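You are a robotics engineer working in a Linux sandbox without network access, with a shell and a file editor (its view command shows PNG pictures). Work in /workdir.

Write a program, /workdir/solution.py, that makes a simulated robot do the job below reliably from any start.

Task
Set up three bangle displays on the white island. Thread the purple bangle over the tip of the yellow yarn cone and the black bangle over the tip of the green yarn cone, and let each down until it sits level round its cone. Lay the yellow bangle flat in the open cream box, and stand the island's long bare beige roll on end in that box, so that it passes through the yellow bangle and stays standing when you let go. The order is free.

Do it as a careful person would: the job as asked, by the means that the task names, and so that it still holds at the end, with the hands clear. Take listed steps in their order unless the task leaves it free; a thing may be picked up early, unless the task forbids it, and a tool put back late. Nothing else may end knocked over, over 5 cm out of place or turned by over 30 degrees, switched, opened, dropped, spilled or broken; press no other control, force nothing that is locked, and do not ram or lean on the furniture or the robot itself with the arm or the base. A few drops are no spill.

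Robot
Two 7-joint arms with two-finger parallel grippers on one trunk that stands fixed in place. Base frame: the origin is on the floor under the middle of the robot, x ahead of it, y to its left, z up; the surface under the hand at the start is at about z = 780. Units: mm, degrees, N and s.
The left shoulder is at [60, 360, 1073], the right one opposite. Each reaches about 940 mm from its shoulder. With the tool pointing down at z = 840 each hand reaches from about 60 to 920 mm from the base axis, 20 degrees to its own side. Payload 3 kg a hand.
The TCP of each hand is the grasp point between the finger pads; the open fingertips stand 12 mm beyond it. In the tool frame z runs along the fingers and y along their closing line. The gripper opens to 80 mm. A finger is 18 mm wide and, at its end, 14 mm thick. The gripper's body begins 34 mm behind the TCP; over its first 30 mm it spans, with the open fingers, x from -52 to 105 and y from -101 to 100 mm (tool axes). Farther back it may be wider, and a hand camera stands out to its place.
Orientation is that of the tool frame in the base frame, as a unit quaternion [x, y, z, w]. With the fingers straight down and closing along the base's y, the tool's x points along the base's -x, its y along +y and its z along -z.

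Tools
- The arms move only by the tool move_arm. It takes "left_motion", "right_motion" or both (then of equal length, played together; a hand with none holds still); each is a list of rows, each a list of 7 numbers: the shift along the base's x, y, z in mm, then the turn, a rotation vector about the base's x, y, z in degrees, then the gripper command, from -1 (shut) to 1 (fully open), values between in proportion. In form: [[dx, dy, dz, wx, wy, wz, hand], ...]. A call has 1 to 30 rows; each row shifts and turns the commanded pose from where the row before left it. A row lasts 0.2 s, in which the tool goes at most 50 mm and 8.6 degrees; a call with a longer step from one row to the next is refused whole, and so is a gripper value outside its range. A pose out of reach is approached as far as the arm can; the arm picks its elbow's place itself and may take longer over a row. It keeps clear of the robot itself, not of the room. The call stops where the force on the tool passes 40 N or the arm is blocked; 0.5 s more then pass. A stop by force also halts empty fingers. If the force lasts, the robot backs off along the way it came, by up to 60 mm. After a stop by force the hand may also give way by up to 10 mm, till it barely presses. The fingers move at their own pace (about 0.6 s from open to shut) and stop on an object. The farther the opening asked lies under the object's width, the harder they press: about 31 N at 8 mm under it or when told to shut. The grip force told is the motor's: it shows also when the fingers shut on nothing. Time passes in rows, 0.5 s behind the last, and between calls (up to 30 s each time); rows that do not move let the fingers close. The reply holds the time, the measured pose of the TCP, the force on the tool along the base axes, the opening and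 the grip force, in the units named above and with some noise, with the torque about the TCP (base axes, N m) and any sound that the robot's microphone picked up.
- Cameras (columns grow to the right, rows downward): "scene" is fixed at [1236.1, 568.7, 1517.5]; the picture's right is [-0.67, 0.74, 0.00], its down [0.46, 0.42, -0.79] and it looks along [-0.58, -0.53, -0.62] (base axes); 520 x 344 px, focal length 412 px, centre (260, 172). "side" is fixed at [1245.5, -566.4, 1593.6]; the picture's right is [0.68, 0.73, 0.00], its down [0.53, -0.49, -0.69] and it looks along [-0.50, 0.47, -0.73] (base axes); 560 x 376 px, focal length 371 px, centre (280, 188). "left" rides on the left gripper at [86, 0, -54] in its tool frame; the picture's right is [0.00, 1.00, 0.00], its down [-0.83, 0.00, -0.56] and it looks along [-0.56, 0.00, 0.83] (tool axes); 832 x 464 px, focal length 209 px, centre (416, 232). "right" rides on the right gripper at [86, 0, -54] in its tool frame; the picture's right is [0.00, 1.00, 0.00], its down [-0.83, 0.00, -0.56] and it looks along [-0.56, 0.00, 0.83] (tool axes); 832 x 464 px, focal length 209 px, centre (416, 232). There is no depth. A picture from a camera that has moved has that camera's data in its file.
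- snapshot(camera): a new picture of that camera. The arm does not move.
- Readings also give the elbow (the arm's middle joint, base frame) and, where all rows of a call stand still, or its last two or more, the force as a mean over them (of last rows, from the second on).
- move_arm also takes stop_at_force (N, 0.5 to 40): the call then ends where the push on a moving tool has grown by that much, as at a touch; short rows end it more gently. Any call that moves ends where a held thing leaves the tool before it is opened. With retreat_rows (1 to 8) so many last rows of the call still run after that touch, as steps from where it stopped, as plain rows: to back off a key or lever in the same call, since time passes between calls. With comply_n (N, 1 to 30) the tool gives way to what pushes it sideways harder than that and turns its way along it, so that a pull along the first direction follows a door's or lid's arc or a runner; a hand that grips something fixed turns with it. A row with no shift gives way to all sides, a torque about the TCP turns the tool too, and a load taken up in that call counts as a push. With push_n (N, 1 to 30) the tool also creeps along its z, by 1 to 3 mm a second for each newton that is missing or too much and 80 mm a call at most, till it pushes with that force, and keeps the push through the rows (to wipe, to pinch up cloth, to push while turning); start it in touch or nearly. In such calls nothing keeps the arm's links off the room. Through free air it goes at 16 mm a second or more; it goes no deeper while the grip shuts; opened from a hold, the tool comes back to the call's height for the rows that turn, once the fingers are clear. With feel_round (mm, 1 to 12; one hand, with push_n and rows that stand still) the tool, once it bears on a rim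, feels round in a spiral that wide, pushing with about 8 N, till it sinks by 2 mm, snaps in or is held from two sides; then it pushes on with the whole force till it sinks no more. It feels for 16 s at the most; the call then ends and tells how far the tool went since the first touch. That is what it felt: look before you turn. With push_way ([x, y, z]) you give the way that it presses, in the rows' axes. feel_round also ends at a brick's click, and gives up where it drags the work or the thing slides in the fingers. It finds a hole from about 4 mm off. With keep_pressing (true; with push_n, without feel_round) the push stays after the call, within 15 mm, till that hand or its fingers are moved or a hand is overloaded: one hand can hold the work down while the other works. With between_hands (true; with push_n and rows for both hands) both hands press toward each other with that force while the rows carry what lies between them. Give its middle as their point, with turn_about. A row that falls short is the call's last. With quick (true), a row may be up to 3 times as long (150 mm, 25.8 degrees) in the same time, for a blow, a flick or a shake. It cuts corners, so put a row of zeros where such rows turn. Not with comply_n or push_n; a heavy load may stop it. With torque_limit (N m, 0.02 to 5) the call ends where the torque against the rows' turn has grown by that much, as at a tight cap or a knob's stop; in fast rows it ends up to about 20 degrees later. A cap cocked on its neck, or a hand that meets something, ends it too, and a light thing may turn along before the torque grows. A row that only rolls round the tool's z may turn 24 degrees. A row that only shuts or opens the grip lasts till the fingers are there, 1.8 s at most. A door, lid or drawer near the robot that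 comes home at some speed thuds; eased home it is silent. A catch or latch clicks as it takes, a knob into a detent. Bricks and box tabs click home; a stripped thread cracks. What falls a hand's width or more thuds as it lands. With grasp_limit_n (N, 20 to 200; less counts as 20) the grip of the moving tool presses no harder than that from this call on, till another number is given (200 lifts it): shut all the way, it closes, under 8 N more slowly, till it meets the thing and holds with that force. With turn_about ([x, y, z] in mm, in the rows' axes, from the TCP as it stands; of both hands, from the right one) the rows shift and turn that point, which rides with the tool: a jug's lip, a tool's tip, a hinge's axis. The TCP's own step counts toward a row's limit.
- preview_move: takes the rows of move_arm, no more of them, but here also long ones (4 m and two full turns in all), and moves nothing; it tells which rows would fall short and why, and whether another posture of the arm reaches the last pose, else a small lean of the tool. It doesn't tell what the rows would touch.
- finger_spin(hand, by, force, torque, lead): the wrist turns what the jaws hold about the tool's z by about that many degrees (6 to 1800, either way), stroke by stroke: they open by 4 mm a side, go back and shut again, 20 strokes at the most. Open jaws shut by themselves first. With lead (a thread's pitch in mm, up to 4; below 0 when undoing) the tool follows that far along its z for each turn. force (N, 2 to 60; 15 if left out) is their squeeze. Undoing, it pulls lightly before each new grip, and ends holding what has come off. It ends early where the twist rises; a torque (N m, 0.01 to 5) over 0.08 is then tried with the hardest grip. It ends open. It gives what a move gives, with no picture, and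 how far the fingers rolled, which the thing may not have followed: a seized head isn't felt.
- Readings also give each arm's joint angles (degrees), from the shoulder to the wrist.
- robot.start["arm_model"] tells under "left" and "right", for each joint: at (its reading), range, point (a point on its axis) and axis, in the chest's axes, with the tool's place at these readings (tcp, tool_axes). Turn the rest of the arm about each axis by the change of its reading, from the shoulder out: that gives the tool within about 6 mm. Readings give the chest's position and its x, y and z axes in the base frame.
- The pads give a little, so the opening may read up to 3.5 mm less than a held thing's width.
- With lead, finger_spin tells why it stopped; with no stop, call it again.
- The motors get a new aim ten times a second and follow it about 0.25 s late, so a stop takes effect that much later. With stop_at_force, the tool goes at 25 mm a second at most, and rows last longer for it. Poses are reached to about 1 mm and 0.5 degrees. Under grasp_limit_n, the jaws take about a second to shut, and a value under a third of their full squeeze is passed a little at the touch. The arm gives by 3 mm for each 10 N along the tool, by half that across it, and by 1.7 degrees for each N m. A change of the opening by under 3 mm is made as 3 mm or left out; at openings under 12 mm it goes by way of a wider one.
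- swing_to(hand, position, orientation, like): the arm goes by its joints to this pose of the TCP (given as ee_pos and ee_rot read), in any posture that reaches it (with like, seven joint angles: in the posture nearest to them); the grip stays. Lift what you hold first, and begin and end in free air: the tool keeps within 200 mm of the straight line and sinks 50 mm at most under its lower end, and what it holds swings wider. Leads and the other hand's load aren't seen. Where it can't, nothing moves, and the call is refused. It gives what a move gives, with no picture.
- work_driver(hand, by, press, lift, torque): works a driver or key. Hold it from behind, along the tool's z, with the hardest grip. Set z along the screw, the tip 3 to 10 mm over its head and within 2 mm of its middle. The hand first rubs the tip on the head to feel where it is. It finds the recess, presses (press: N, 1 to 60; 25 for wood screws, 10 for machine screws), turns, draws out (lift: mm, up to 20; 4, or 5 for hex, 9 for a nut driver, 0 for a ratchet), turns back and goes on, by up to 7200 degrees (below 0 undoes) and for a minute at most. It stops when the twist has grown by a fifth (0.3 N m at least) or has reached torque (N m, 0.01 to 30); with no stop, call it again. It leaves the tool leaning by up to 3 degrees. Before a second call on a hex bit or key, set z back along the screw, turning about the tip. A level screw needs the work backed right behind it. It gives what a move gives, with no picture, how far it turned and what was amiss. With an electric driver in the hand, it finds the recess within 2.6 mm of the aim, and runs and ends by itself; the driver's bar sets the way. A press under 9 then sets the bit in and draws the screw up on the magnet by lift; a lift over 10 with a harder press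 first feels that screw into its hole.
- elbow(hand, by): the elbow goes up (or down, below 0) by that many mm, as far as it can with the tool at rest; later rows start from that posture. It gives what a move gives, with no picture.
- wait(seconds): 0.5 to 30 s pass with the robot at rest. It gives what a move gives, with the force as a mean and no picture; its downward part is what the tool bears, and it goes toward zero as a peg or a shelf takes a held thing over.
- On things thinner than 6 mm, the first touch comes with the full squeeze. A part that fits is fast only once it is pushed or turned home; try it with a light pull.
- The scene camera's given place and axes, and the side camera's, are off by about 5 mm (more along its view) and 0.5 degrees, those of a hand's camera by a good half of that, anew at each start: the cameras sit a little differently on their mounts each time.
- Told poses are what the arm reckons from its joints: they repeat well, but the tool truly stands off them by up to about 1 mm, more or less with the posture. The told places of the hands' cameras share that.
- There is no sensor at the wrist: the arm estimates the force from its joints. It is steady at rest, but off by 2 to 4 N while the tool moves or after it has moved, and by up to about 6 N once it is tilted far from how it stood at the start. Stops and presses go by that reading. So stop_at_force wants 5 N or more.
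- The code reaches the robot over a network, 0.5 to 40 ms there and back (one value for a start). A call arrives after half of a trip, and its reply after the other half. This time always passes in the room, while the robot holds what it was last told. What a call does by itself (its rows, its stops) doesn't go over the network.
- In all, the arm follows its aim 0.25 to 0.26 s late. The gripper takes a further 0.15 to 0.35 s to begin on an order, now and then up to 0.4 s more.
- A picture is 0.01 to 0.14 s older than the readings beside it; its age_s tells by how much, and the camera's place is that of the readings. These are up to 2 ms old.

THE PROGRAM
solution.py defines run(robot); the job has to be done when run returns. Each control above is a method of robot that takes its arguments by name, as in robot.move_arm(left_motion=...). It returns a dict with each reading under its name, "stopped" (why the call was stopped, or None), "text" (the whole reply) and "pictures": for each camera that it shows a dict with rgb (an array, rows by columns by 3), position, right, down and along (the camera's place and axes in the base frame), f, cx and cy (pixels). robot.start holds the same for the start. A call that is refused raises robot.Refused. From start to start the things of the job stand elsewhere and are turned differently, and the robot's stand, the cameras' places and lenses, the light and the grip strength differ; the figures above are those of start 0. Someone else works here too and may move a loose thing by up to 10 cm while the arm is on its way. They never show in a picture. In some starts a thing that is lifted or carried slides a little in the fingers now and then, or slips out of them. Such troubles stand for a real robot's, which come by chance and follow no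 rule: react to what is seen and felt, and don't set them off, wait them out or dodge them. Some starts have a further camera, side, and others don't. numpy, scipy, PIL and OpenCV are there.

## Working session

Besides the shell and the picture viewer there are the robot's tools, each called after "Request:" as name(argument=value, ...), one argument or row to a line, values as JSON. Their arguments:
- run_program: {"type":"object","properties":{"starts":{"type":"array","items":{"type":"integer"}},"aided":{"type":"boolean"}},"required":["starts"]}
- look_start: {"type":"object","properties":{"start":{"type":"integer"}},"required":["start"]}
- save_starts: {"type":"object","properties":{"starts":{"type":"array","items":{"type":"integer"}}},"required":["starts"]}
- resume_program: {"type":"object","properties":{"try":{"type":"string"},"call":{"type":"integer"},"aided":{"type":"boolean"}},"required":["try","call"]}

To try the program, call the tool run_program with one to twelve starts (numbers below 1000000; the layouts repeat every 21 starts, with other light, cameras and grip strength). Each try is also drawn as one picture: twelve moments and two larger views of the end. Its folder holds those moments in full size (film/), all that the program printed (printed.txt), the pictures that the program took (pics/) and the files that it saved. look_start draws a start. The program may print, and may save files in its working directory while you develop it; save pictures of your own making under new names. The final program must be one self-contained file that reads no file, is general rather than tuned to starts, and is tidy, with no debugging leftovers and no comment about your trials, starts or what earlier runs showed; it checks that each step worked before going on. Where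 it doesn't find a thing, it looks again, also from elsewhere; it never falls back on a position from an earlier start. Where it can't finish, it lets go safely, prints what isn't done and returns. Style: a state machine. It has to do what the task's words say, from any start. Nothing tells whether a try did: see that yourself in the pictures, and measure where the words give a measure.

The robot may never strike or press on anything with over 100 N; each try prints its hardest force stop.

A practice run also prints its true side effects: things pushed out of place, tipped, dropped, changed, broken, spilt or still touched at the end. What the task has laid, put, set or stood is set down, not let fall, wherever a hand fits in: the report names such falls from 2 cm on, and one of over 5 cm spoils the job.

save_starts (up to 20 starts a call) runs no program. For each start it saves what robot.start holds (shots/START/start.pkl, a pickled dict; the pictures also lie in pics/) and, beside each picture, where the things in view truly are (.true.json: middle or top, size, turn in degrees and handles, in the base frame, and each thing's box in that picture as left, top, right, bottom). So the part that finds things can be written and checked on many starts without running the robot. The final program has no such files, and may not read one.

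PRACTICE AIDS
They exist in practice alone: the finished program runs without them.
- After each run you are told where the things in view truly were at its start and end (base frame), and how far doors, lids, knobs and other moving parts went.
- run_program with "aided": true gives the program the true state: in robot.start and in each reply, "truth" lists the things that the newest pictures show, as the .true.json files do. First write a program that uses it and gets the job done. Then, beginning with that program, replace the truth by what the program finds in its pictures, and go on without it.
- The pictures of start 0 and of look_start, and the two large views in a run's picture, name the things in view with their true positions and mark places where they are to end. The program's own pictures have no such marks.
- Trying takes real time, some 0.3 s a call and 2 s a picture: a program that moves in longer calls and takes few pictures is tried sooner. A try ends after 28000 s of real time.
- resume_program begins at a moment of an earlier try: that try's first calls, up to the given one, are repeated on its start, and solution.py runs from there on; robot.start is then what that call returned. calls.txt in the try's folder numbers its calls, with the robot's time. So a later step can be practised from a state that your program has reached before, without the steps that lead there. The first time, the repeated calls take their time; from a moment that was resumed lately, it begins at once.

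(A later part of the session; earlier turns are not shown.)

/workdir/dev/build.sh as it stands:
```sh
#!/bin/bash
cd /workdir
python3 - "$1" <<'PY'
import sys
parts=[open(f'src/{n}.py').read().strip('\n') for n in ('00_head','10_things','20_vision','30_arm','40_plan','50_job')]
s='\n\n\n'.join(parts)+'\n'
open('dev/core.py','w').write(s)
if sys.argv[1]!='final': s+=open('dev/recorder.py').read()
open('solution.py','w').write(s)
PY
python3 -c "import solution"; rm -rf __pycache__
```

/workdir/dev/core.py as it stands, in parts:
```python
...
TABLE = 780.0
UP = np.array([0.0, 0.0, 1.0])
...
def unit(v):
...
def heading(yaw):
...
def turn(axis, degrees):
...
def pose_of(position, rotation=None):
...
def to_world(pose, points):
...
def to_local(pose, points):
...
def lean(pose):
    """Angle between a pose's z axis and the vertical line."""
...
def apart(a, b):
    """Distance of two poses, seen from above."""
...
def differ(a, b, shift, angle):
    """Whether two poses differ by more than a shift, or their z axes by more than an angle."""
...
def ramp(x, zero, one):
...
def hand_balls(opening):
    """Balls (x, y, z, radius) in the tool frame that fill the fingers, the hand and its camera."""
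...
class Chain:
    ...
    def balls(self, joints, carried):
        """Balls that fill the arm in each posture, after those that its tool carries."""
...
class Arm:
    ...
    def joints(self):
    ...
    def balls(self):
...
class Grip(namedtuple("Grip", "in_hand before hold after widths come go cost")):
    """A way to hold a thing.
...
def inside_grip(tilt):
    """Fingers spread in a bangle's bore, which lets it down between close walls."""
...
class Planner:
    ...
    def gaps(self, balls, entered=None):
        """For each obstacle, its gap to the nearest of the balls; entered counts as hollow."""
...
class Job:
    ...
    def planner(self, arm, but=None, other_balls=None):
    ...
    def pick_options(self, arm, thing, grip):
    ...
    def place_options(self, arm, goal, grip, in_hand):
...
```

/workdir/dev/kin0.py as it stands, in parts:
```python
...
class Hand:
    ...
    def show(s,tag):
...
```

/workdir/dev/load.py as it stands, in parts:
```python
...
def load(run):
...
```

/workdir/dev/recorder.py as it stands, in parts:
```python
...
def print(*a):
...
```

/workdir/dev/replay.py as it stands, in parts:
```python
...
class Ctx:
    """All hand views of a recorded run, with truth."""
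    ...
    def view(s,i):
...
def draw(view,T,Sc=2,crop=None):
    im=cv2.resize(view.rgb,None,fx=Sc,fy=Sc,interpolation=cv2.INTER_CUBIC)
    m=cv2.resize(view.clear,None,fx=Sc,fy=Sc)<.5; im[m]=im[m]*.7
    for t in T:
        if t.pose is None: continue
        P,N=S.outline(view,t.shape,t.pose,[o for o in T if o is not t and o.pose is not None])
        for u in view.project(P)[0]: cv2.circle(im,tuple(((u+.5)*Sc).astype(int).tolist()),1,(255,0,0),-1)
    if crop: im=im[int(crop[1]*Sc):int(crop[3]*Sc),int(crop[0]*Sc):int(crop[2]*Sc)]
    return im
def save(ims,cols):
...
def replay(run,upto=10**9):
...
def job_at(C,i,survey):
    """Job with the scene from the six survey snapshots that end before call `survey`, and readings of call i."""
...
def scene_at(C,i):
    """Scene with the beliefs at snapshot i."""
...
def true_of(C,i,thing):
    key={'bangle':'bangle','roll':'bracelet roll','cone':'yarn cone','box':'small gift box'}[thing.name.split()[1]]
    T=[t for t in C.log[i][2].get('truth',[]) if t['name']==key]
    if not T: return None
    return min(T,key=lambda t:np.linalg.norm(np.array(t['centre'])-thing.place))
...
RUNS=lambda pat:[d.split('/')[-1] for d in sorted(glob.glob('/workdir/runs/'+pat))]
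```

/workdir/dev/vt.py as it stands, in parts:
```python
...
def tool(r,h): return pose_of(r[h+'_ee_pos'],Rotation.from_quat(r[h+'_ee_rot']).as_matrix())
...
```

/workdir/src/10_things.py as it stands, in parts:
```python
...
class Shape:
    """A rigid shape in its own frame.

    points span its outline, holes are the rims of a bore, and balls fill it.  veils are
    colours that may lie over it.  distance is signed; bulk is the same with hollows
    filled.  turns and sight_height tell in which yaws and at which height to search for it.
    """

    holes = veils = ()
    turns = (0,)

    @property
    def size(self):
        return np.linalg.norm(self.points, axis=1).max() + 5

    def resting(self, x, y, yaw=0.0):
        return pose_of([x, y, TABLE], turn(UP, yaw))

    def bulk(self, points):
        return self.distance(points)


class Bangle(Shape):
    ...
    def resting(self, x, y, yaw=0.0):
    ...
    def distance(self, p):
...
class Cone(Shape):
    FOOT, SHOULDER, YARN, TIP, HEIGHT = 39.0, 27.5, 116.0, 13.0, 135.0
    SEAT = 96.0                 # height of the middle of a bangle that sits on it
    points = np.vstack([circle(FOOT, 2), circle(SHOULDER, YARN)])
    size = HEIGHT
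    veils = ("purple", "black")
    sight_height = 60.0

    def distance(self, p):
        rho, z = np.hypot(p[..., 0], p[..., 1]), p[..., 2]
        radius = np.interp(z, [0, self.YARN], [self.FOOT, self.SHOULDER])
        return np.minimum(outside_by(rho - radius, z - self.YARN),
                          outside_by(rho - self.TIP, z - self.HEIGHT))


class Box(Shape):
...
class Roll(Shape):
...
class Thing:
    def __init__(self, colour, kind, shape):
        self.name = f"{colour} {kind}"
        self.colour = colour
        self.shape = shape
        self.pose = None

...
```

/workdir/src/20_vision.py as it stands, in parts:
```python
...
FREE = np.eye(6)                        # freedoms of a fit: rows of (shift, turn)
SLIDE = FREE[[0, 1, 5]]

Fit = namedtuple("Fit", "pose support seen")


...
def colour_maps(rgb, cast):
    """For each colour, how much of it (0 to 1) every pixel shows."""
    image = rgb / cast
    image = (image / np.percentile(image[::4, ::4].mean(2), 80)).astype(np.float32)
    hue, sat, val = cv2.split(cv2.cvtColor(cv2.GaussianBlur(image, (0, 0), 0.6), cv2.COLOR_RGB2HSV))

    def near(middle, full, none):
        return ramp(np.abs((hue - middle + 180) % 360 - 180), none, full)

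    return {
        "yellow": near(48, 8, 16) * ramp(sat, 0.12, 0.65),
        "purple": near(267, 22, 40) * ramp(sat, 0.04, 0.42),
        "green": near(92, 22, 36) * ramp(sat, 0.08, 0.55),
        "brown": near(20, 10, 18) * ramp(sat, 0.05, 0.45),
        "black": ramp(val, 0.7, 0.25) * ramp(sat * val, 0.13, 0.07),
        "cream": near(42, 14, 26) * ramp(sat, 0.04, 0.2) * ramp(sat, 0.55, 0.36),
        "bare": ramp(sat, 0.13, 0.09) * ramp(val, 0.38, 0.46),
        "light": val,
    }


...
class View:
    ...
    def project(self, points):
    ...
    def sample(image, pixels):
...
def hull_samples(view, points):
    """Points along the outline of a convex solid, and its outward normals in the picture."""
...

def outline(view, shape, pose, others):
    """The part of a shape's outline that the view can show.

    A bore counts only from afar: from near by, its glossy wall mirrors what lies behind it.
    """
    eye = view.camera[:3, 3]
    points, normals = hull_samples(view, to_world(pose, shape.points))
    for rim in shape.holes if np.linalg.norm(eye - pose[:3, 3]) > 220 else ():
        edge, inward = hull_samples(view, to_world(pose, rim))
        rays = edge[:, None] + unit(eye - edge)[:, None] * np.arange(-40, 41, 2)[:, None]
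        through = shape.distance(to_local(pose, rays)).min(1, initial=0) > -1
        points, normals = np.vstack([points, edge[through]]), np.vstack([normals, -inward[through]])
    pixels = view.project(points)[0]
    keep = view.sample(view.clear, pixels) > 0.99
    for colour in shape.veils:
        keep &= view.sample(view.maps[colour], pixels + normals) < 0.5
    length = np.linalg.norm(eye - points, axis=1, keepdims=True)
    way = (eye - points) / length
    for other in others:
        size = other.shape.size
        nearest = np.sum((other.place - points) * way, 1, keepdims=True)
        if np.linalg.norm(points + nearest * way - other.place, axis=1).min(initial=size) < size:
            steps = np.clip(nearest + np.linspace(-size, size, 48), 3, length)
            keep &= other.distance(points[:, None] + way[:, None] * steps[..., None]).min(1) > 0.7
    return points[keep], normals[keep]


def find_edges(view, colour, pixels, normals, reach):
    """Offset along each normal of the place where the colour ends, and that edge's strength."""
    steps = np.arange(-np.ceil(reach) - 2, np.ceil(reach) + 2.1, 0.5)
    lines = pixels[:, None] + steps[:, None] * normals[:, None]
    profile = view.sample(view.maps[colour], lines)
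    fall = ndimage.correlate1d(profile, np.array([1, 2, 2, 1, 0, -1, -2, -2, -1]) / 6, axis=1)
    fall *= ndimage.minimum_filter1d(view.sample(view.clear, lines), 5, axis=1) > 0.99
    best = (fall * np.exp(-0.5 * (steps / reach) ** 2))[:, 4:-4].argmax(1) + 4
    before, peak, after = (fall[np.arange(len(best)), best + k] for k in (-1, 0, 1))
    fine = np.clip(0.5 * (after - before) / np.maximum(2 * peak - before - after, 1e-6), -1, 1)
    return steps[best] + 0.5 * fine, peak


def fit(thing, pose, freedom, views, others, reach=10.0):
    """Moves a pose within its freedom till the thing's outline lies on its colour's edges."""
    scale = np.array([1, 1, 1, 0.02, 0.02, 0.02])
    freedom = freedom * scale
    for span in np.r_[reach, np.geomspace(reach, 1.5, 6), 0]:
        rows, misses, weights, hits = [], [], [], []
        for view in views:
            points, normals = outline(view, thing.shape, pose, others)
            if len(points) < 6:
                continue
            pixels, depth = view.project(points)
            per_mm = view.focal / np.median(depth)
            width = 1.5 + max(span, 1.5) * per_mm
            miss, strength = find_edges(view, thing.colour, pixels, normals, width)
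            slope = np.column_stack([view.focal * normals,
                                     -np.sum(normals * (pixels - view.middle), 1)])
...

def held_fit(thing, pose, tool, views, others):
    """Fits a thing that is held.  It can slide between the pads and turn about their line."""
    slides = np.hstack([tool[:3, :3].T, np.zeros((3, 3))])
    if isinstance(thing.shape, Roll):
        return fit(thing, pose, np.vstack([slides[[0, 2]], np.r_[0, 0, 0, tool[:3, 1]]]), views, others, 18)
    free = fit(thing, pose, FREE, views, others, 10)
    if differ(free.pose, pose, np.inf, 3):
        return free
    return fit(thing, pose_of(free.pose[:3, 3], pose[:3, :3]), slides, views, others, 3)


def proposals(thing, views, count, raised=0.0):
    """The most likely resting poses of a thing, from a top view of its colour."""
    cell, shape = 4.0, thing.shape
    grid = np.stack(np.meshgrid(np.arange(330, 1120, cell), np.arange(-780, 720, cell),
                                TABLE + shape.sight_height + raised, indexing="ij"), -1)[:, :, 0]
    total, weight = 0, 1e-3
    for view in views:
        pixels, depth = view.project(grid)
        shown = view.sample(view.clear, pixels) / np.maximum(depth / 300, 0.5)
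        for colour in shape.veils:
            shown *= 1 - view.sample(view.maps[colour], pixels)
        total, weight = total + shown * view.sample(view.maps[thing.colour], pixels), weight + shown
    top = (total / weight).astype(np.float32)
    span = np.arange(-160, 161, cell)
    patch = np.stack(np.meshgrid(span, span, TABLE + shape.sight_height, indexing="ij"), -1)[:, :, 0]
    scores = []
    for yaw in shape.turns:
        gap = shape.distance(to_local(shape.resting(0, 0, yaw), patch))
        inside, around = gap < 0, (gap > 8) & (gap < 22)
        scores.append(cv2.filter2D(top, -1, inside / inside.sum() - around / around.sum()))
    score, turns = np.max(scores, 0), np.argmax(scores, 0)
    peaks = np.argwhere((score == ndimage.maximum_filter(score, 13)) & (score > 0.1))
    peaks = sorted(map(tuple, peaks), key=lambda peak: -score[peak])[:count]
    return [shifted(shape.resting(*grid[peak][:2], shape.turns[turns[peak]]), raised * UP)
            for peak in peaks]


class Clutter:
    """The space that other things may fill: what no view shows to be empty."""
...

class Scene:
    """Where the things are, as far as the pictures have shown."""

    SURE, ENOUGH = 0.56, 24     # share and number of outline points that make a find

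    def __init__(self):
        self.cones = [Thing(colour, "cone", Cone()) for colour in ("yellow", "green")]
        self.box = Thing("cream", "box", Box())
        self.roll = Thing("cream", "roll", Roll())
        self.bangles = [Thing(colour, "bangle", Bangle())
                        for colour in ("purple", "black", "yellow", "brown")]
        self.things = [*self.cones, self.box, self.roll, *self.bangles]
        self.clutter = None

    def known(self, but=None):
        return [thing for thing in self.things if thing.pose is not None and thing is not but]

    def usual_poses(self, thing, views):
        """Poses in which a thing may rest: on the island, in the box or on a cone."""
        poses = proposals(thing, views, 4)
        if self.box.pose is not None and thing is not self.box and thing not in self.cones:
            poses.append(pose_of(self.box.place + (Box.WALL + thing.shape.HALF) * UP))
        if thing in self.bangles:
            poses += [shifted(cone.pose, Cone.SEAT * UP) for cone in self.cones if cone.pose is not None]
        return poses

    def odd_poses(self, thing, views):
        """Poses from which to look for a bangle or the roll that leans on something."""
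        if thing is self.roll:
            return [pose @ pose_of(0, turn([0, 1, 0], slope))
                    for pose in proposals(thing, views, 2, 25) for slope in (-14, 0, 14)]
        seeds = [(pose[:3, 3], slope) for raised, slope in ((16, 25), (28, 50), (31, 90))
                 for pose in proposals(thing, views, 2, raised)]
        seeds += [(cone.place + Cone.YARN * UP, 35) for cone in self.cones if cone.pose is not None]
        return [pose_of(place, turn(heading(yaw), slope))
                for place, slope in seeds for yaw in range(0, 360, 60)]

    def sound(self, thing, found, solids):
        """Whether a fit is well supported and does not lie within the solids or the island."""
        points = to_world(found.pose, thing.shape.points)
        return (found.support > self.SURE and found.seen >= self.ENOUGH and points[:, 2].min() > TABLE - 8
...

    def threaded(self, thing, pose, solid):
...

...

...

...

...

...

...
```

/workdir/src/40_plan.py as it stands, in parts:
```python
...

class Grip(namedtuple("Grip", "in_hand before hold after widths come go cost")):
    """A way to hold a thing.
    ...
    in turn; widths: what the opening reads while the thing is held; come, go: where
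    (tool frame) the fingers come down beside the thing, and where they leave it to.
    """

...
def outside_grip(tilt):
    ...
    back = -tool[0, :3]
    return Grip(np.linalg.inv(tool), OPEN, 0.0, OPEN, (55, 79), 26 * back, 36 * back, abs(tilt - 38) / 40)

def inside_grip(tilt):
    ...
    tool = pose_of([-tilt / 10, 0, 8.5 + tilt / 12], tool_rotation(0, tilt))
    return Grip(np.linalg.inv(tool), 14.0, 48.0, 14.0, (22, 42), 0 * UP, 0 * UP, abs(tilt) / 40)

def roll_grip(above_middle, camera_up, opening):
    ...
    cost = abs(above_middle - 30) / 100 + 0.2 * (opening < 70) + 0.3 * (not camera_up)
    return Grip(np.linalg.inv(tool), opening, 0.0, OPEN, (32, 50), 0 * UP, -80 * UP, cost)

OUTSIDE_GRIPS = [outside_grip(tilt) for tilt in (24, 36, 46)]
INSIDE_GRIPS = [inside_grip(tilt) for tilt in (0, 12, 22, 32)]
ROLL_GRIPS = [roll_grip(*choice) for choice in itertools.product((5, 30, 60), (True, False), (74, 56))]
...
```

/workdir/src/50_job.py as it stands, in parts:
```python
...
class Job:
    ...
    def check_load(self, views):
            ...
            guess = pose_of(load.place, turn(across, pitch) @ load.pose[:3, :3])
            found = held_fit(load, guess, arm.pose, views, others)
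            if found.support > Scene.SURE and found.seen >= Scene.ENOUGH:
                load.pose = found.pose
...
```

```bash
cd /workdir && cat > /tmp/a.py <<'E'
from replay import *
C=Ctx('012_start70'); J=job_at(C,99,26); sc,by,b=scene_at(C,101)
for t in J.scene.things: t.pose=by[t.name].pose
g=J.goals[2]
for arm in J.arms:
  for grip in g.grips+[S.inside_grip(40)]:
    pk=J.pick_options(arm,g.thing,grip); pl=J.place_options(arm,g,grip,grip.in_hand)
    s=f"{arm.side} tilt{grip.cost*40:.0f} pick {pk[0].cost if pk else 0:.1f} "
    if pl:
        o=pl[0]; P=J.planner(arm,but=g.thing); gaps=P.gaps(arm.chain.balls(o.joints,S.hand_balls(32)),g.entered).min(0)
        s+=f"place {o.cost:.1f} elbow {o.joints[:,3].min():.0f} gaps {gaps.round()}"
    print(s)
E
dev/py /tmp/a.py; dev/py - <<'E'
import pickle,glob
for d in sorted(glob.glob('/workdir/runs/01[123]_*')):
    log=pickle.load(open(d+'/log.pkl','rb')); o={}
    for n,k,r in log:
        if n=='snapshot':
            for t in r.get('truth',[]):
                if t['name']=='bangle' and 870<t['centre'][2]<885 and r['belief']['state']=='survey': o[tuple(t['centre'])]=t['tilt']
    print(d[-2:],[(int(k[2]),v) for k,v in o.items()],end='; ')
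E
```

```text
64 [(878, 0), (877, 0)]; 65 [(876, 0), (876, 3)]; 66 [(878, 0), (876, 1)]; 67 [(876, 1), (878, 1)]; 68 [(876, 0), (877, 2)]; 69 [(876, 0), (879, 1)]; 70 []; 71 [(878, 1), (876, 1)]; 72 [(878, 1), (879, 5)]; 73 [(877, 0), (876, 2)]; 74 [(878, 0)]; 75 [(878, 3), (879, 2)]; 76 [(877, 2), (878, 1)]; 77 [(878, 0), (878, 1)]; 78 [(876, 3), (879, 3)]; Traceback (most recent call last):
  File "/tmp/a.py", line 2, in <module>
    C=Ctx('012_start70'); J=job_at(C,99,26); sc,by,b=scene_at(C,101)
                                                     ~~~~~~~~^^^^^^^
  File "/workdir/dev/replay.py", line 63, in scene_at
    b=C.log[i][2]['belief']; sc=S.Scene(); by={t.name:t for t in sc.things}
      ~~~~~~~~~~~^^^^^^^^^^
KeyError: 'belief'
```

```bash
cd /workdir && sed -i 's/scene_at(C,101)/scene_at(C,min(k for k in C.at if k>99))/' /tmp/a.py && dev/py /tmp/a.py
```

```text
left tilt0 pick 0.9 
left tilt12 pick 1.2 
left tilt22 pick 1.4 place 4.6 elbow 41 gaps [ 35. 323.   1. 150.  29. 318. 394.  60.  31.  86. 213.]
left tilt32 pick 1.5 
left tilt40 pick 1.6 
right tilt0 pick 1.8 
right tilt12 pick 1.5 
right tilt22 pick 1.6 
right tilt32 pick 1.8 
right tilt40 pick 1.9 
```

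```bash
cd /workdir && python3 - <<'E'
p='src/10_things.py'; s=open(p).read()
s=s.replace('''    points span its outline, holes are the rims of a bore, and balls fill it.  veils are
    colours that may lie over it.  distance is signed; bulk is the same with hollows
    filled.  turns and sight_height tell in which yaws and at which height to search for it.
    """

    holes = veils = ()
    turns = (0,)
''','''    points span its outline, holes are the rims of a bore, and veils are colours that may
    lie over it.  A portable shape has balls (x, y, z, radius) that fill it.  distance is
    signed; bulk is the same with hollows filled.  turns and sight_height tell in which
    yaws and at which height to search for it.
    """

    holes = veils = ()
    balls = np.zeros((0, 4))
    turns = (0,)

    @property
    def portable(self):
        return len(self.balls) > 0
''')
s=s.replace("39.0, 27.5, 116.0, 13.0, 135.0","39.5, 27.2, 114.0, 13.0, 135.0")
s=s.replace('''    def __init__(self, colour, kind, shape):
        self.name = f"{colour} {kind}"
        self.colour = colour
''','''    def __init__(self, name, colour, shape):
        self.name = name
        self.colour = colour
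''')
open(p,'w').write(s)

p='src/20_vision.py'; s=open(p).read()
s=s.replace('''        "purple": near''','''        "gold": near(48, 8, 16) * np.minimum(ramp(sat, 0.12, 0.65), ramp(sat * val, 0.11, 0.39)),
        "purple": near''')
a=s.index('def outline('); b=s.index('def find_edges')
s=s[:a]+'''def outline(view, thing, pose, others):
    """The part of a thing's outline that the view can show.

    That leaves out what is hidden, and what lies before something of the same colour.
    A bore counts only from afar: from near by, its glossy wall mirrors what lies behind it.
    """
    eye, shape = view.camera[:3, 3], thing.shape
    points, normals = hull_samples(view, to_world(pose, shape.points))
    for rim in shape.holes if np.linalg.norm(eye - pose[:3, 3]) > 220 else ():
        edge, inward = hull_samples(view, to_world(pose, rim))
        rays = edge[:, None] + unit(eye - edge)[:, None] * np.arange(-40, 41, 2)[:, None]
        through = shape.distance(to_local(pose, rays)).min(1, initial=0) > -1
        points, normals = np.vstack([points, edge[through]]), np.vstack([normals, -inward[through]])
    pixels = view.project(points)[0]
    keep = view.sample(view.clear, pixels) > 0.99
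    for colour in shape.veils:
        keep &= view.sample(view.maps[colour], pixels + normals) < 0.5
    length = np.linalg.norm(eye - points, axis=1, keepdims=True)
    way = (eye - points) / length
    for other in others:
        size = other.shape.size
        nearest = np.sum((other.place - points) * way, 1, keepdims=True)
        if np.linalg.norm(points + nearest * way - other.place, axis=1).min(initial=size) < size:
            start = -np.inf if other.colour == thing.colour else 3
            steps = np.clip(nearest + np.linspace(-size, size, 48), start, length)
            keep &= other.distance(points[:, None] + way[:, None] * steps[..., None]).min(1) > 0.7
    return points[keep], normals[keep]


'''+s[b:]
s=s.replace("outline(view, thing.shape, pose, others)","outline(view, thing, pose, others)")
a=s.index('def held_fit('); b=s.index('def proposals')
s=s[:a]+'''def held_fit(thing, pose, tool, views, others, deadband):
    """Fits a thing that is held.

    The roll can slide between the pads and turn about their line.  A bangle can also
    tilt; that is believed only beyond the deadband.
    """
    slides = np.hstack([tool[:3, :3].T, np.zeros((3, 3))])
    if isinstance(thing.shape, Roll):
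        return fit(thing, pose, np.vstack([slides[[0, 2]], np.r_[0, 0, 0, tool[:3, 1]]]), views, others, 18)
    free = fit(thing, pose, FREE, views, others, 10)
    if differ(free.pose, pose, np.inf, deadband):
        return free
    return fit(thing, pose_of(free.pose[:3, 3], pose[:3, :3]), slides, views, others, 3)


'''+s[b:]
a=s.index('class Scene:')
s=s[:a]+'''class Scene:
    """Where the things are, as far as the pictures have shown."""

    PLAIN = 0.78                # support at which a fit leaves no doubt

    def __init__(self):
        self.cones = [Thing(f"{colour} cone", colour, Cone()) for colour in ("yellow", "green")]
        self.box = Thing("box", "cream", Box())
        self.roll = Thing("roll", "cream", Roll())
        self.bangles = [Thing(f"{name} bangle", colour, Bangle()) for name, colour in (
            ("purple", "purple"), ("black", "black"), ("yellow", "gold"), ("brown", "brown"))]
        self.things = [*self.cones, self.box, self.roll, *self.bangles]
        self.clutter = None

    def known(self, but=None):
        return [thing for thing in self.things if thing.pose is not None and thing is not but]

    def seats(self, thing):
        """The poses in which a thing may rest in the box or on a cone."""
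        if not thing.shape.portable:
            return []
        heights = {self.box: Box.WALL + thing.shape.HALF}
        if thing in self.bangles:
            heights.update(dict.fromkeys(self.cones, Cone.SEAT))
        return [pose_of(base.place + heights[base] * UP) for base in self.known() if base in heights]

    def settled(self, thing):
        """The resting pose that is nearest to a thing's last pose."""
        x, y, _ = thing.place
        if not thing.shape.portable:
            return thing.pose
        if thing is self.roll and lean(thing.pose) > 45:
            return thing.shape.resting(x, y, np.degrees(np.arctan2(thing.pose[1, 2], thing.pose[0, 2])))
        heights = [seat[2, 3] for seat in self.seats(thing) if apart(seat, thing.pose) < 45]
        return pose_of([x, y, max(heights, default=TABLE + thing.shape.HALF)])

    def odd_poses(self, thing, views):
        """Poses from which to look for a bangle or the roll that leans on something."""
        if thing is self.roll:
            return [pose @ pose_of(0, turn([0, 1, 0], slope))
                    for pose in proposals(thing, views, 2, 25) for slope in (-14, 0, 14)]
        seeds = [(pose[:3, 3], slope) for raised, slope in ((16, 25), (28, 50), (31, 90))
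                 for pose in proposals(thing, views, 2, raised)]
        seeds += [(seat[:3, 3] + 18 * UP, 30) for seat in self.seats(thing)]
        return [pose_of(place, turn(heading(yaw), slope))
                for place, slope in seeds for yaw in range(0, 360, 60)]

    def best_fit(self, thing, poses, freedom, views, around, within):
        """The best sound fit from those of the poses that lie within a distance of another, or None."""
        others = self.known(but=thing)

        def possible(pose):
            middles = to_world(pose, thing.shape.balls[:, :3])
            return (to_world(pose, thing.shape.points)[:, 2].min() > TABLE - 8
                    and all(other.distance(middles).min(initial=0) > -4 for other in others))

        finds = [fit(thing, pose, freedom, views, others, 14) for pose in poses
                 if around is None or apart(pose, around) < within]
        finds = [found if found.sound or found.support < 0.3
                 else fit(thing, found.pose, freedom, views, others, 8) for found in finds]
        return max((found for found in finds if found.sound and possible(found.pose)),
                   key=lambda found: found.support * found.seen ** 0.2, default=None)

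    def search(self, thing, views, within):
        """The best fit of a thing at rest, no farther than within from where it was, or None."""
        poses = proposals(thing, views, 4) + self.seats(thing)
        return self.best_fit(thing, poses, SLIDE, views, thing.pose, within)

    def track(self, thing, views, within=170):
        """Looks for a thing where it was, then around there, then in odd poses.

        Returns its pose, or None.
        """
        found = thing.pose is not None and self.best_fit(thing, [self.settled(thing)], SLIDE, views, None, 0)
        found = found or self.search(thing, views, within)
        if thing.shape.portable and not (found and found.support > self.PLAIN):
            around, within = (found.pose, 50) if found else (thing.pose, within)
            poses = self.odd_poses(thing, views) + [pose for pose in (around, thing.pose) if pose is not None]
            odd = self.best_fit(thing, poses, FREE, views, around, within)
            if not found or odd and odd.support > found.support + 0.12 and differ(odd.pose, found.pose, 6, 5):
                found = odd
        return found and found.pose

    def survey(self, views, far_views):
        """Finds everything.  What is missed gets a second look, once the rest is known."""
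        for thing in self.things:
            thing.pose = self.track(thing, views, np.inf)
        for thing in self.things:
            if thing.pose is None:
                thing.pose = self.track(thing, views)
        self.clutter = Clutter(views, far_views, self.known())

    def notice_moves(self, views, but):
        """Follows things that have plainly moved, and tells whether there were any."""
        moved = False
        for thing in [thing for thing in self.known() if thing not in but]:
            still = fit(thing, thing.pose, SLIDE, views, self.known(but=thing))
            gone = still.seen >= 2 * Fit.ENOUGH and still.support < 0.4
            found = gone and self.search(thing, views, 170)
            if found and found.support > self.PLAIN and apart(found.pose, thing.pose) > 15:
                thing.pose, moved = found.pose, True
        return moved
'''
s=s.replace('''Fit = namedtuple("Fit", "pose support seen")
''','''
class Fit(namedtuple("Fit", "pose support seen")):
    """A fitted pose, the share of its outline points that lie on edges, and their number."""

    SURE, ENOUGH = 0.56, 24

    @property
    def sound(self):
        return self.support > self.SURE and self.seen >= self.ENOUGH
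''')
open(p,'w').write(s)

p='src/40_plan.py'; s=open(p).read()
s=s.replace('"in_hand before hold after widths come go cost"','"in_hand before hold after widths come go deadband cost"')
s=s.replace('''    (tool frame) the fingers come down beside the thing, and where they leave it to.
''','''    (tool frame) the fingers come down beside the thing, and where they leave it to;
    deadband: a tilt in the fingers that is too small to measure.
''')
s=s.replace("26 * back, 36 * back, abs(tilt - 38) / 40)","26 * back, 36 * back, 4, abs(tilt - 38) / 40)")
s=s.replace("0 * UP, 0 * UP, abs(tilt) / 40)","0 * UP, 0 * UP, 10, tilt / 40)")
s=s.replace("0 * UP, -80 * UP, cost)","0 * UP, -80 * UP, 0, cost)")
s=s.replace("for tilt in (0, 12, 22, 32)]","for tilt in (0, 12, 22, 32, 42)]")
open(p,'w').write(s)

p='src/50_job.py'; s=open(p).read()
s=s.replace("""held_fit(load, guess, arm.pose, views, others)
            if found.support > Scene.SURE and found.seen >= Scene.ENOUGH:""","""held_fit(load, guess, arm.pose, views, others, arm.grip.deadband)
            if found.sound:""")
open(p,'w').write(s)

p='dev/replay.py'; s=open(p).read()
s=s.replace("S.outline(view,t.shape,","S.outline(view,t,")
s=s.replace("by={t.name:t for t in sc.things}","by={t.name:t for t in sc.things}; by['cream roll']=sc.roll; by['cream box']=sc.box")
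s=s.replace("thing.name.split()[1]","thing.name.split()[-1]")
open(p,'w').write(s)
E
dev/build.sh
cat > dev/evalt.py <<'E'
from replay import *
from collections import defaultdict
res=defaultdict(list); bad=[]
def rec(kind,t,pose,tr,tag,f=None):
    if tr is None: return
    if pose is None: bad.append(f'{tag} {kind} {t.name} LOST'); return
    e=pose[:3,3]-np.array(tr['centre'],float)
    if not t.shape.portable: e[2]=0
    tilt=abs(90-tr['tilt'] if 'roll' in t.name else tr['tilt']); d=abs(S.lean(pose)-tilt)
    if np.linalg.norm(e)>6 or d>6 or (f and f.support<.68): bad.append(f'{tag} {kind} {t.name} e{e} tilt {S.lean(pose):.0f}/{tilt}'+(f' s{f.support:.2f} n{f.seen}' if f else ''))
    res[kind,t.name].append((np.hypot(*e[:2]),abs(e[2]),d,f.support if f else 1))
def nearest(C,idx,t,pose):
    u=S.Thing(t.name,t.colour,t.shape); u.pose=pose if pose is not None else t.pose
    if u.pose is None: return {}
    return min(filter(None,(true_of(C,k,u) for k in idx)),key=lambda x:np.linalg.norm(np.array(x['centre'])-u.place),default=None)
for run in RUNS(sys.argv[1]):
    C=Ctx(run); sur=[k for k,c in C.at.items() if c in('left','right') and C.log[k][2]['belief']['state']=='survey']
    for n in range(0,min(len(sur)-5,18),6):
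        idx=sur[n:n+6]; sc,by,b=scene_at(C,idx[0]); V=[C.view(k) for k in idx]; S.Clutter=lambda *a:None
        sc.survey(V,[])
        for t in sc.things: rec('survey' if n==0 else 'again',t,t.pose,nearest(C,idx,t,t.pose),f'{run[-2:]}:{idx[0]}',t.pose is not None and S.fit(t,t.pose,S.SLIDE,V,sc.known(but=t),2))
    for i,c in C.at.items():
        b=C.log[i][2]['belief']
        if b['state']=='survey': continue
        sc,by,b=scene_at(C,i); t=by[b['goal'][1]]; v=C.view(i); tag=f'{run[-2:]}:{i}'
        base=by[{'purple bangle':'yellow cone','black bangle':'green cone','yellow bangle':'cream box','roll':'yellow bangle'}[t.name]]
        if b['load'] and b['goal'][0]!='OnIsland':
            f=S.held_fit(t,t.pose,C.arms[b['side']].pose,[v],sc.known(but=t),10 if t.colour=='gold' else 4); rec('held',t,f.pose,true_of(C,i,t),tag,f)
            if b['state']=='lower': p=sc.track(base,[v]); rec('base',base,p,nearest(C,[i],base,p),tag,p is not None and S.fit(base,p,S.SLIDE,[v],sc.known(but=base),2))
        elif not b['load']:
            p=sc.track(t,[v]); rec(b['state'],t,p,nearest(C,[i],t,p),tag,p is not None and S.fit(t,p,S.SLIDE,[v],sc.known(but=t),2))
for key in sorted(res):
    a=np.array(res[key],float)
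    if 'q' not in sys.argv[2:]: print(f"{key[0]:7s} {key[1]:13s} n{len(a):3d} xy {a[:,0].mean():.1f}/{a[:,0].max():.1f} z {a[:,1].max():.1f} tilt {a[:,2].max():.1f} sup {a[:,3].mean():.2f}/{a[:,3].min():.2f}")
print('\n'.join(bad))
E
time dev/py dev/evalt.py '01[123]_*'
```

```text
again   black bangle  n 21 xy 1.9/5.7 z 5.8 tilt 8.0 sup 0.91/0.81
again   box           n 21 xy 1.8/4.8 z 0.0 tilt 0.0 sup 0.97/0.88
again   brown bangle  n 21 xy 264.7/393.2 z 91.0 tilt 5.0 sup 0.99/0.95
again   green cone    n 21 xy 2.7/6.7 z 0.0 tilt 0.0 sup 0.81/0.65
again   purple bangle n 21 xy 1.9/3.5 z 8.5 tilt 4.0 sup 0.78/0.65
again   roll          n 21 xy 1.4/6.0 z 0.0 tilt 14.0 sup 0.97/0.84
again   yellow bangle n 21 xy 1.8/5.1 z 0.0 tilt 0.0 sup 0.91/0.79
again   yellow cone   n 21 xy 1.6/3.5 z 0.0 tilt 0.0 sup 0.89/0.78
base    box           n 51 xy 0.9/2.3 z 0.0 tilt 0.0 sup 0.99/0.90
base    green cone    n 34 xy 0.8/1.7 z 0.0 tilt 0.0 sup 0.99/0.81
base    yellow bangle n 46 xy 2.7/8.2 z 0.0 tilt 0.0 sup 0.96/0.64
base    yellow cone   n 32 xy 0.6/1.6 z 0.0 tilt 0.0 sup 1.00/1.00
held    black bangle  n 49 xy 0.6/1.6 z 1.7 tilt 4.2 sup 1.00/0.94
held    purple bangle n 48 xy 1.3/31.3 z 111.0 tilt 2.9 sup 0.98/0.00
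held    roll          n 47 xy 1.2/3.8 z 13.3 tilt 0.9 sup 0.83/0.00
held    yellow bangle n 68 xy 0.8/2.3 z 4.1 tilt 5.9 sup 0.98/0.85
reach   black bangle  n 59 xy 0.7/1.8 z 0.0 tilt 0.0 sup 0.95/0.68
reach   purple bangle n 48 xy 0.6/1.8 z 0.0 tilt 0.0 sup 1.00/1.00
reach   roll          n 34 xy 1.1/4.6 z 0.0 tilt 14.0 sup 0.93/0.86
reach   yellow bangle n 36 xy 0.6/1.5 z 0.0 tilt 0.0 sup 0.98/0.74
release black bangle  n 15 xy 1.0/1.9 z 3.0 tilt 5.0 sup 0.99/0.94
release purple bangle n 15 xy 0.7/1.5 z 2.0 tilt 3.0 sup 1.00/1.00
release roll          n 16 xy 2.9/12.7 z 0.0 tilt 11.0 sup 0.89/0.74
release yellow bangle n 17 xy 1.0/2.0 z 0.0 tilt 0.0 sup 0.97/0.83
survey  black bangle  n 15 xy 2.2/5.3 z 0.0 tilt 0.0 sup 0.99/0.96
survey  box           n 15 xy 1.7/4.3 z 0.0 tilt 0.0 sup 0.98/0.91
survey  brown bangle  n 15 xy 215.5/334.3 z 0.0 tilt 0.0 sup 0.99/0.91
survey  green cone    n 15 xy 1.9/5.9 z 0.0 tilt 0.0 sup 0.88/0.74
survey  purple bangle n 15 xy 1.5/4.2 z 0.0 tilt 0.0 sup 0.98/0.89
survey  roll          n 15 xy 2.3/6.2 z 0.0 tilt 0.0 sup 0.94/0.85
survey  yellow bangle n 15 xy 1.6/4.9 z 0.0 tilt 0.0 sup 0.97/0.85
survey  yellow cone   n 15 xy 1.5/2.8 z 0.0 tilt 0.0 sup 0.93/0.87
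64:7 survey brown bangle e[-286.2    6.8    0. ] tilt 0/0 s1.00 n277
64:167 again brown bangle e[ -82.  -156.9  -89. ] tilt 0/0 s1.00 n300
64:149 held roll e[ 0.8  0.3 -6.5] tilt 0/0 s0.83 n69
65:7 survey brown bangle e[-210.7  -46.2    0. ] tilt 0/0 s1.00 n287
65:53 again brown bangle e[-210.6  -46.2    0. ] tilt 0/0 s1.00 n328
65:198 again roll e[1.4 0.9 0. ] tilt 90/76 s0.97 n363
65:198 again brown bangle e[-205.8 -203.   -88. ] tilt 0/3 s1.00 n328
65:45 held purple bangle e[  8.6  30.1 111. ] tilt 0/0 s0.00 n115
65:221 reach roll e[ 0.6 -0.   0. ] tilt 90/76 s0.94 n157
65:224 reach roll e[-0.1 -2.4  0. ] tilt 90/76 s0.90 n110
65:243 held roll e[-0.4 -0.2 -6.9] tilt 0/0 s0.85 n72
66:8 survey brown bangle e[-84.9 146.6   0. ] tilt 0/0 s0.91 n262
66:181 again green cone e[-1.3 -0.3  0. ] tilt 0/0 s0.65 n182
66:181 again brown bangle e[-236.2 -314.4  -88. ] tilt 0/1 s0.95 n302
66:154 base yellow bangle e[ 7.3 -0.4  0. ] tilt 0/0 s0.96 n48
66:158 base yellow bangle e[ 8.2 -0.4  0. ] tilt 0/0 s0.98 n41
66:161 base yellow bangle e[ 7.8 -0.4  0. ] tilt 0/0 s0.95 n41
67:7 survey brown bangle e[-287.   -15.4    0. ] tilt 0/0 s1.00 n312
67:83 again brown bangle e[-287.5  -12.6    0. ] tilt 0/0 s1.00 n325
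67:213 again brown bangle e[ -90.5 -198.2  -90. ] tilt 0/1 s1.00 n265
68:8 survey brown bangle e[-157.8   86.     0. ] tilt 0/0 s1.00 n318
68:171 again brown bangle e[ -83.5 -293.1   -4. ] tilt 0/0 s1.00 n261
69:7 survey brown bangle e[-299.7   26.3    0. ] tilt 0/0 s0.98 n285
69:85 again purple bangle e[1.  2.7 0. ] tilt 0/0 s0.65 n285
69:85 again brown bangle e[-299.7   24.1    0. ] tilt 0/0 s0.97 n275
69:226 again purple bangle e[1.1 2.3 0. ] tilt 0/0 s0.67 n286
69:226 again brown bangle e[-178.6 -194.2   -4. ] tilt 0/0 s1.00 n251
69:197 held roll e[ 1.  -0.1 13.3] tilt 0/1 s0.75 n79
70:7 survey brown bangle e[ -77.1 -146.8    0. ] tilt 0/0 s1.00 n257
71:7 survey brown bangle e[-74.7 -93.9   0. ] tilt 0/0 s0.98 n279
71:164 again brown bangle e[-274.5  -88.8  -88. ] tilt 0/1 s1.00 n330
71:187 again brown bangle e[-274.2  -88.3  -88. ] tilt 0/1 s0.98 n325
71:148 held roll e[-0.4  0.6  7.7] tilt 1/1 s0.84 n74
72:7 survey brown bangle e[ -46.9 -108.1    0. ] tilt 0/0 s1.00 n304
72:176 again brown bangle e[-102.1   70.9  -91. ] tilt 0/5 s1.00 n322
72:154 held roll e[ 0.1 -0.7 -6.4] tilt 0/0 s0.76 n71
72:157 held roll e[ 1.1 -0.8 -6.9] tilt 0/0 s0.81 n72
73:8 survey brown bangle e[  3.1 137.9   0. ] tilt 0/0 s1.00 n298
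73:175 again brown bangle e[-209.9   75.5  -88. ] tilt 0/2 s1.00 n324
73:199 again brown bangle e[-209.9   75.3  -88. ] tilt 0/2 s1.00 n269
74:7 survey brown bangle e[ -57.1 -303.2    0. ] tilt 0/0 s1.00 n280
74:89 again brown bangle e[ -57.4 -301.9    0. ] tilt 0/0 s1.00 n282
74:196 held roll e[-1.1 -1.1  3.9] tilt 0/0 s0.67 n101
74:200 base yellow bangle e[ 0.6 -2.3  0. ] tilt 0/0 s0.64 n42
74:221 release roll e[3.9 0.9 0. ] tilt 90/81 s0.98 n94
74:228 reach roll e[0.7 0.6 0. ] tilt 90/81 s0.93 n160
74:231 reach roll e[0.4 0.9 0. ] tilt 90/81 s0.93 n160
74:240 held roll e[-0.8  3.7  0.2] tilt 0/1 s0.00 n0
74:240 base yellow bangle LOST
74:256 release roll e[ 0.4 -0.2  0. ] tilt 90/79 s0.95 n160
75:7 survey brown bangle e[-251.5  -79.2    0. ] tilt 0/0 s1.00 n271
75:173 again green cone e[ 4.1 -5.4  0. ] tilt 0/0 s0.91 n215
75:173 again black bangle e[ 4.1 -4.1 -3. ] tilt 0/2 s0.98 n259
75:173 again brown bangle e[-222.2   83.8  -91. ] tilt 0/2 s1.00 n277
76:8 survey brown bangle e[-243.9 -228.7    0. ] tilt 0/0 s0.99 n285
76:178 again brown bangle e[-130.1 -203.6  -90. ] tilt 0/1 s1.00 n316
76:204 again purple bangle e[-1.9  0.3  8.5] tilt 4/2 s0.82 n269
76:204 again black bangle e[-0.7  1.4  5.8] tilt 9/1 s0.88 n251
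76:204 again brown bangle e[-130.5 -203.5  -90. ] tilt 0/1 s0.97 n312
76:165 release roll e[10.7  6.9  0. ] tilt 0/0 s0.78 n82
77:7 survey roll e[-0.9 -6.1  0. ] tilt 90/90 s0.96 n374
77:7 survey brown bangle e[ -75.4 -198.8    0. ] tilt 0/0 s1.00 n270
77:86 again roll e[-1.5 -5.8  0. ] tilt 90/90 s0.94 n391
77:86 again brown bangle e[ -78.  -200.8    0. ] tilt 0/0 s1.00 n293
77:229 again brown bangle e[-323.5  -53.7  -90. ] tilt 0/1 s1.00 n316
77:124 reach black bangle e[-0.5 -0.2  0. ] tilt 0/0 s0.68 n160
78:7 survey brown bangle e[-125.4  -40.6    0. ] tilt 0/0 s1.00 n270
78:231 again brown bangle e[-390.3   16.9  -91. ] tilt 0/3 s1.00 n269
78:159 held roll e[-0.5 -1.2 -7.1] tilt 1/0 s0.76 n71
78:179 release roll e[-0.8  0.8  0. ] tilt 90/81 s0.95 n160
78:187 reach roll e[-1.  -0.2  0. ] tilt 90/81 s0.95 n160
78:190 reach roll e[-1.   0.8  0. ] tilt 90/81 s0.93 n147
78:207 held roll e[ 0.3  0.7 -6.6] tilt 0/0 s0.83 n70
real	2m16.634s
user	2m13.995s
sys	0m1.119s
```

```bash
cd /workdir && sed -i "s/    if tr is None: return/    if tr is None or 'brown' in t.name: return/; s/d=abs(S.lean(pose)-tilt)/d=abs(S.lean(pose)-tilt)*(not('roll' in t.name and tilt>60))/" dev/evalt.py && cat > /tmp/a.py <<'E'
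from replay import *
ims=[]
for run,i in (('012_start69',197),('011_start64',149),('013_start71',148),('013_start76',165)):
    C=Ctx(run); sc,by,b=scene_at(C,i); v=C.view(i); t=sc.roll
    t.pose=S.held_fit(t,t.pose,C.arms[b['side']].pose,[v],sc.known(but=t),0).pose if b['load'] else sc.track(t,[v])
    crop=(316,0,516,330); ims.append(draw(v,[t,sc.box],1.5,crop)); v.rgb=np.repeat((v.maps['cream']*255).astype(np.uint8)[...,None],3,2); ims.append(draw(v,[t,sc.box],1.5,crop))
save(ims[::2]+ims[1::2],4)
E
dev/py /tmp/a.py
```

```text
(no output)
```

View /workdir/v/fit.png

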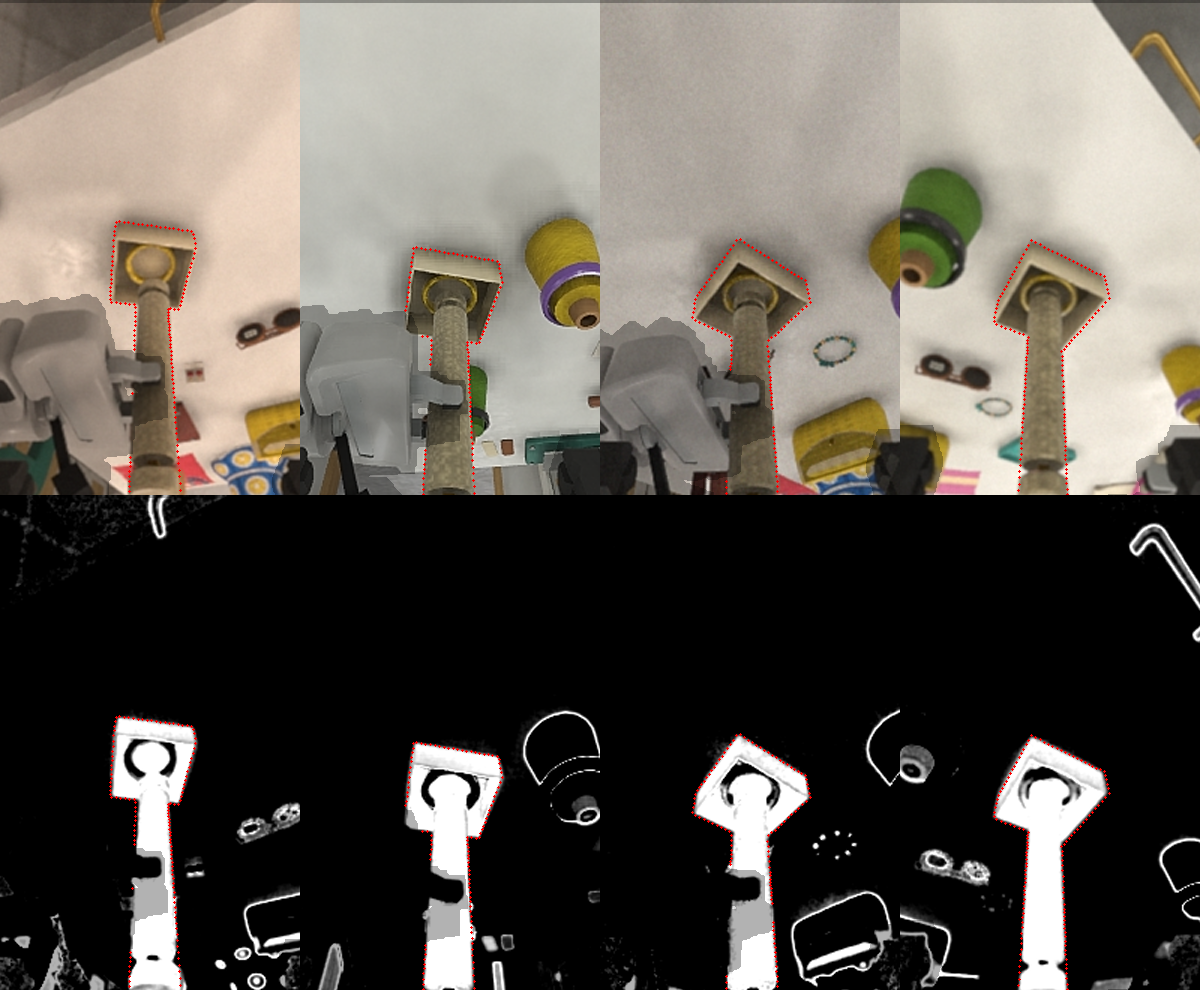

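```bash
cd /workdir && python3 dev/trace.py 013_start74 186-196 'xx' | cut -c1-150; python3 dev/trace.py 013_start74 234-240 'xx'| cut -c1-150; cat > /tmp/a.py <<'E'
from replay import *
C=Ctx('013_start74'); J=job_at(C,238,27); sc,by,b=scene_at(C,240)
for t in J.scene.things: t.pose=by[t.name].pose
J.arm=J.arms[1]; J.arm.load=J.scene.roll; J.arm.in_hand=b['in_hand']; J.goal=J.goals[3]; J.arm.grip=S.Grip(*b['grip'][:7],0,0)
print(J.arm.pose[:3,2])
O=J.place_options(J.arm,J.goal,J.arm.grip,J.arm.in_hand); print(len(O),[(round(o.cost,1),int(np.degrees(np.arctan2(*o.route[0][1::-1,2])))) for o in O[:200:10]])
E
dev/py /tmp/a.py
```

```text
186 move_ r d[  0.   0. 110.] r0.0 F [ 469.9 -170.2  912.3] w 40.8 f [ 1.6  0.3 -0.1]  
187 swing r  [ 451.6 -213.   961.1] w 40.8 f [-0.3  0.9 -1.1] [   6.   -8.    1.  149.   52.   56. -105.] 
188 swing r  [ 534.2 -267.3 1129.6] w 40.8 f [-0.5  1.1  0.8] [ -12.  -16.    2.  151.  106.   78. -146.] 
189 swing r  [ 570.7 -273.8 1054.2] w 40.8 f [-0.1  0.   2.2] [ -12.   -1.    2.  145.  106.   79. -146.] 
190 swing l  [ 552.8  289.  1294. ] w 79.9 f [-0.9 -1.  -0.6] [  25.  -30.  -14.  127.  -10.   50. -129.] 
191 swing l  [ 531.4  154.1 1293.9] w 79.9 f [-1.2 -0.8  0. ] [ 34. -26.  -8. 123.  -8.  50. -80.] 
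192 swing l  [ 474.4   25.2 1287.4] w 79.9 f [-0.1 -1.3  0.3] [ 42. -22.  -2. 120.  -6.  51. -31.] 
193 swing l  [ 383.2  -87.9 1278. ] w 79.9 f [-0.5 -1.   0.4] [ 50. -18.   5. 117.  -4.  52.  17.] 
194 swing l  [ 437.7 -161.7 1104.3] w 79.9 f [-0.3 -0.7  0.2] [ 48.   8.   7. 107.  -6.  52.  18.] 
196 snap left []
234 move_ r d[  0.   0. 110.] r0.0 F [722.    4.8 915.8] w 40.8 f [ 1.2 -0.5  0. ]  
235 swing r  [ 694.    -7.8 1163.3] w 40.8 f [ 1.4 -0.2  1. ] [  24.   21.    7.   82.   -6.   61. -151.] 
236 swing r  [ 608.8 -157.1 1044.3] w 40.8 f [-0.1 -1.4  0.7] [ 32.  17.   0. 103. -39.  81. -94.] 
237 swing r  [ 558.6 -278.  1065.7] w 40.8 f [ 0.1 -0.5  1.9] [ 36.  13.  -1. 124. -74. 102. -37.] 
238 swing r  [ 567.7 -270.9 1024.1] w 40.8 f [ 0.  -2.   3.2] [ 36.  20.  -1. 122. -74. 102. -37.] 
240 snap left []
[ 0.3 -1.   0. ]
86 [(np.float64(0.2), -75), (np.float64(0.5), 89), (np.float64(0.6), 74), (np.float64(0.7), 104), (np.float64(0.8), -120), (np.float64(1.3), 134), (np.float64(1.5), -105), (np.float64(2.4), 44), (np.float64(5.7), 29)]
```

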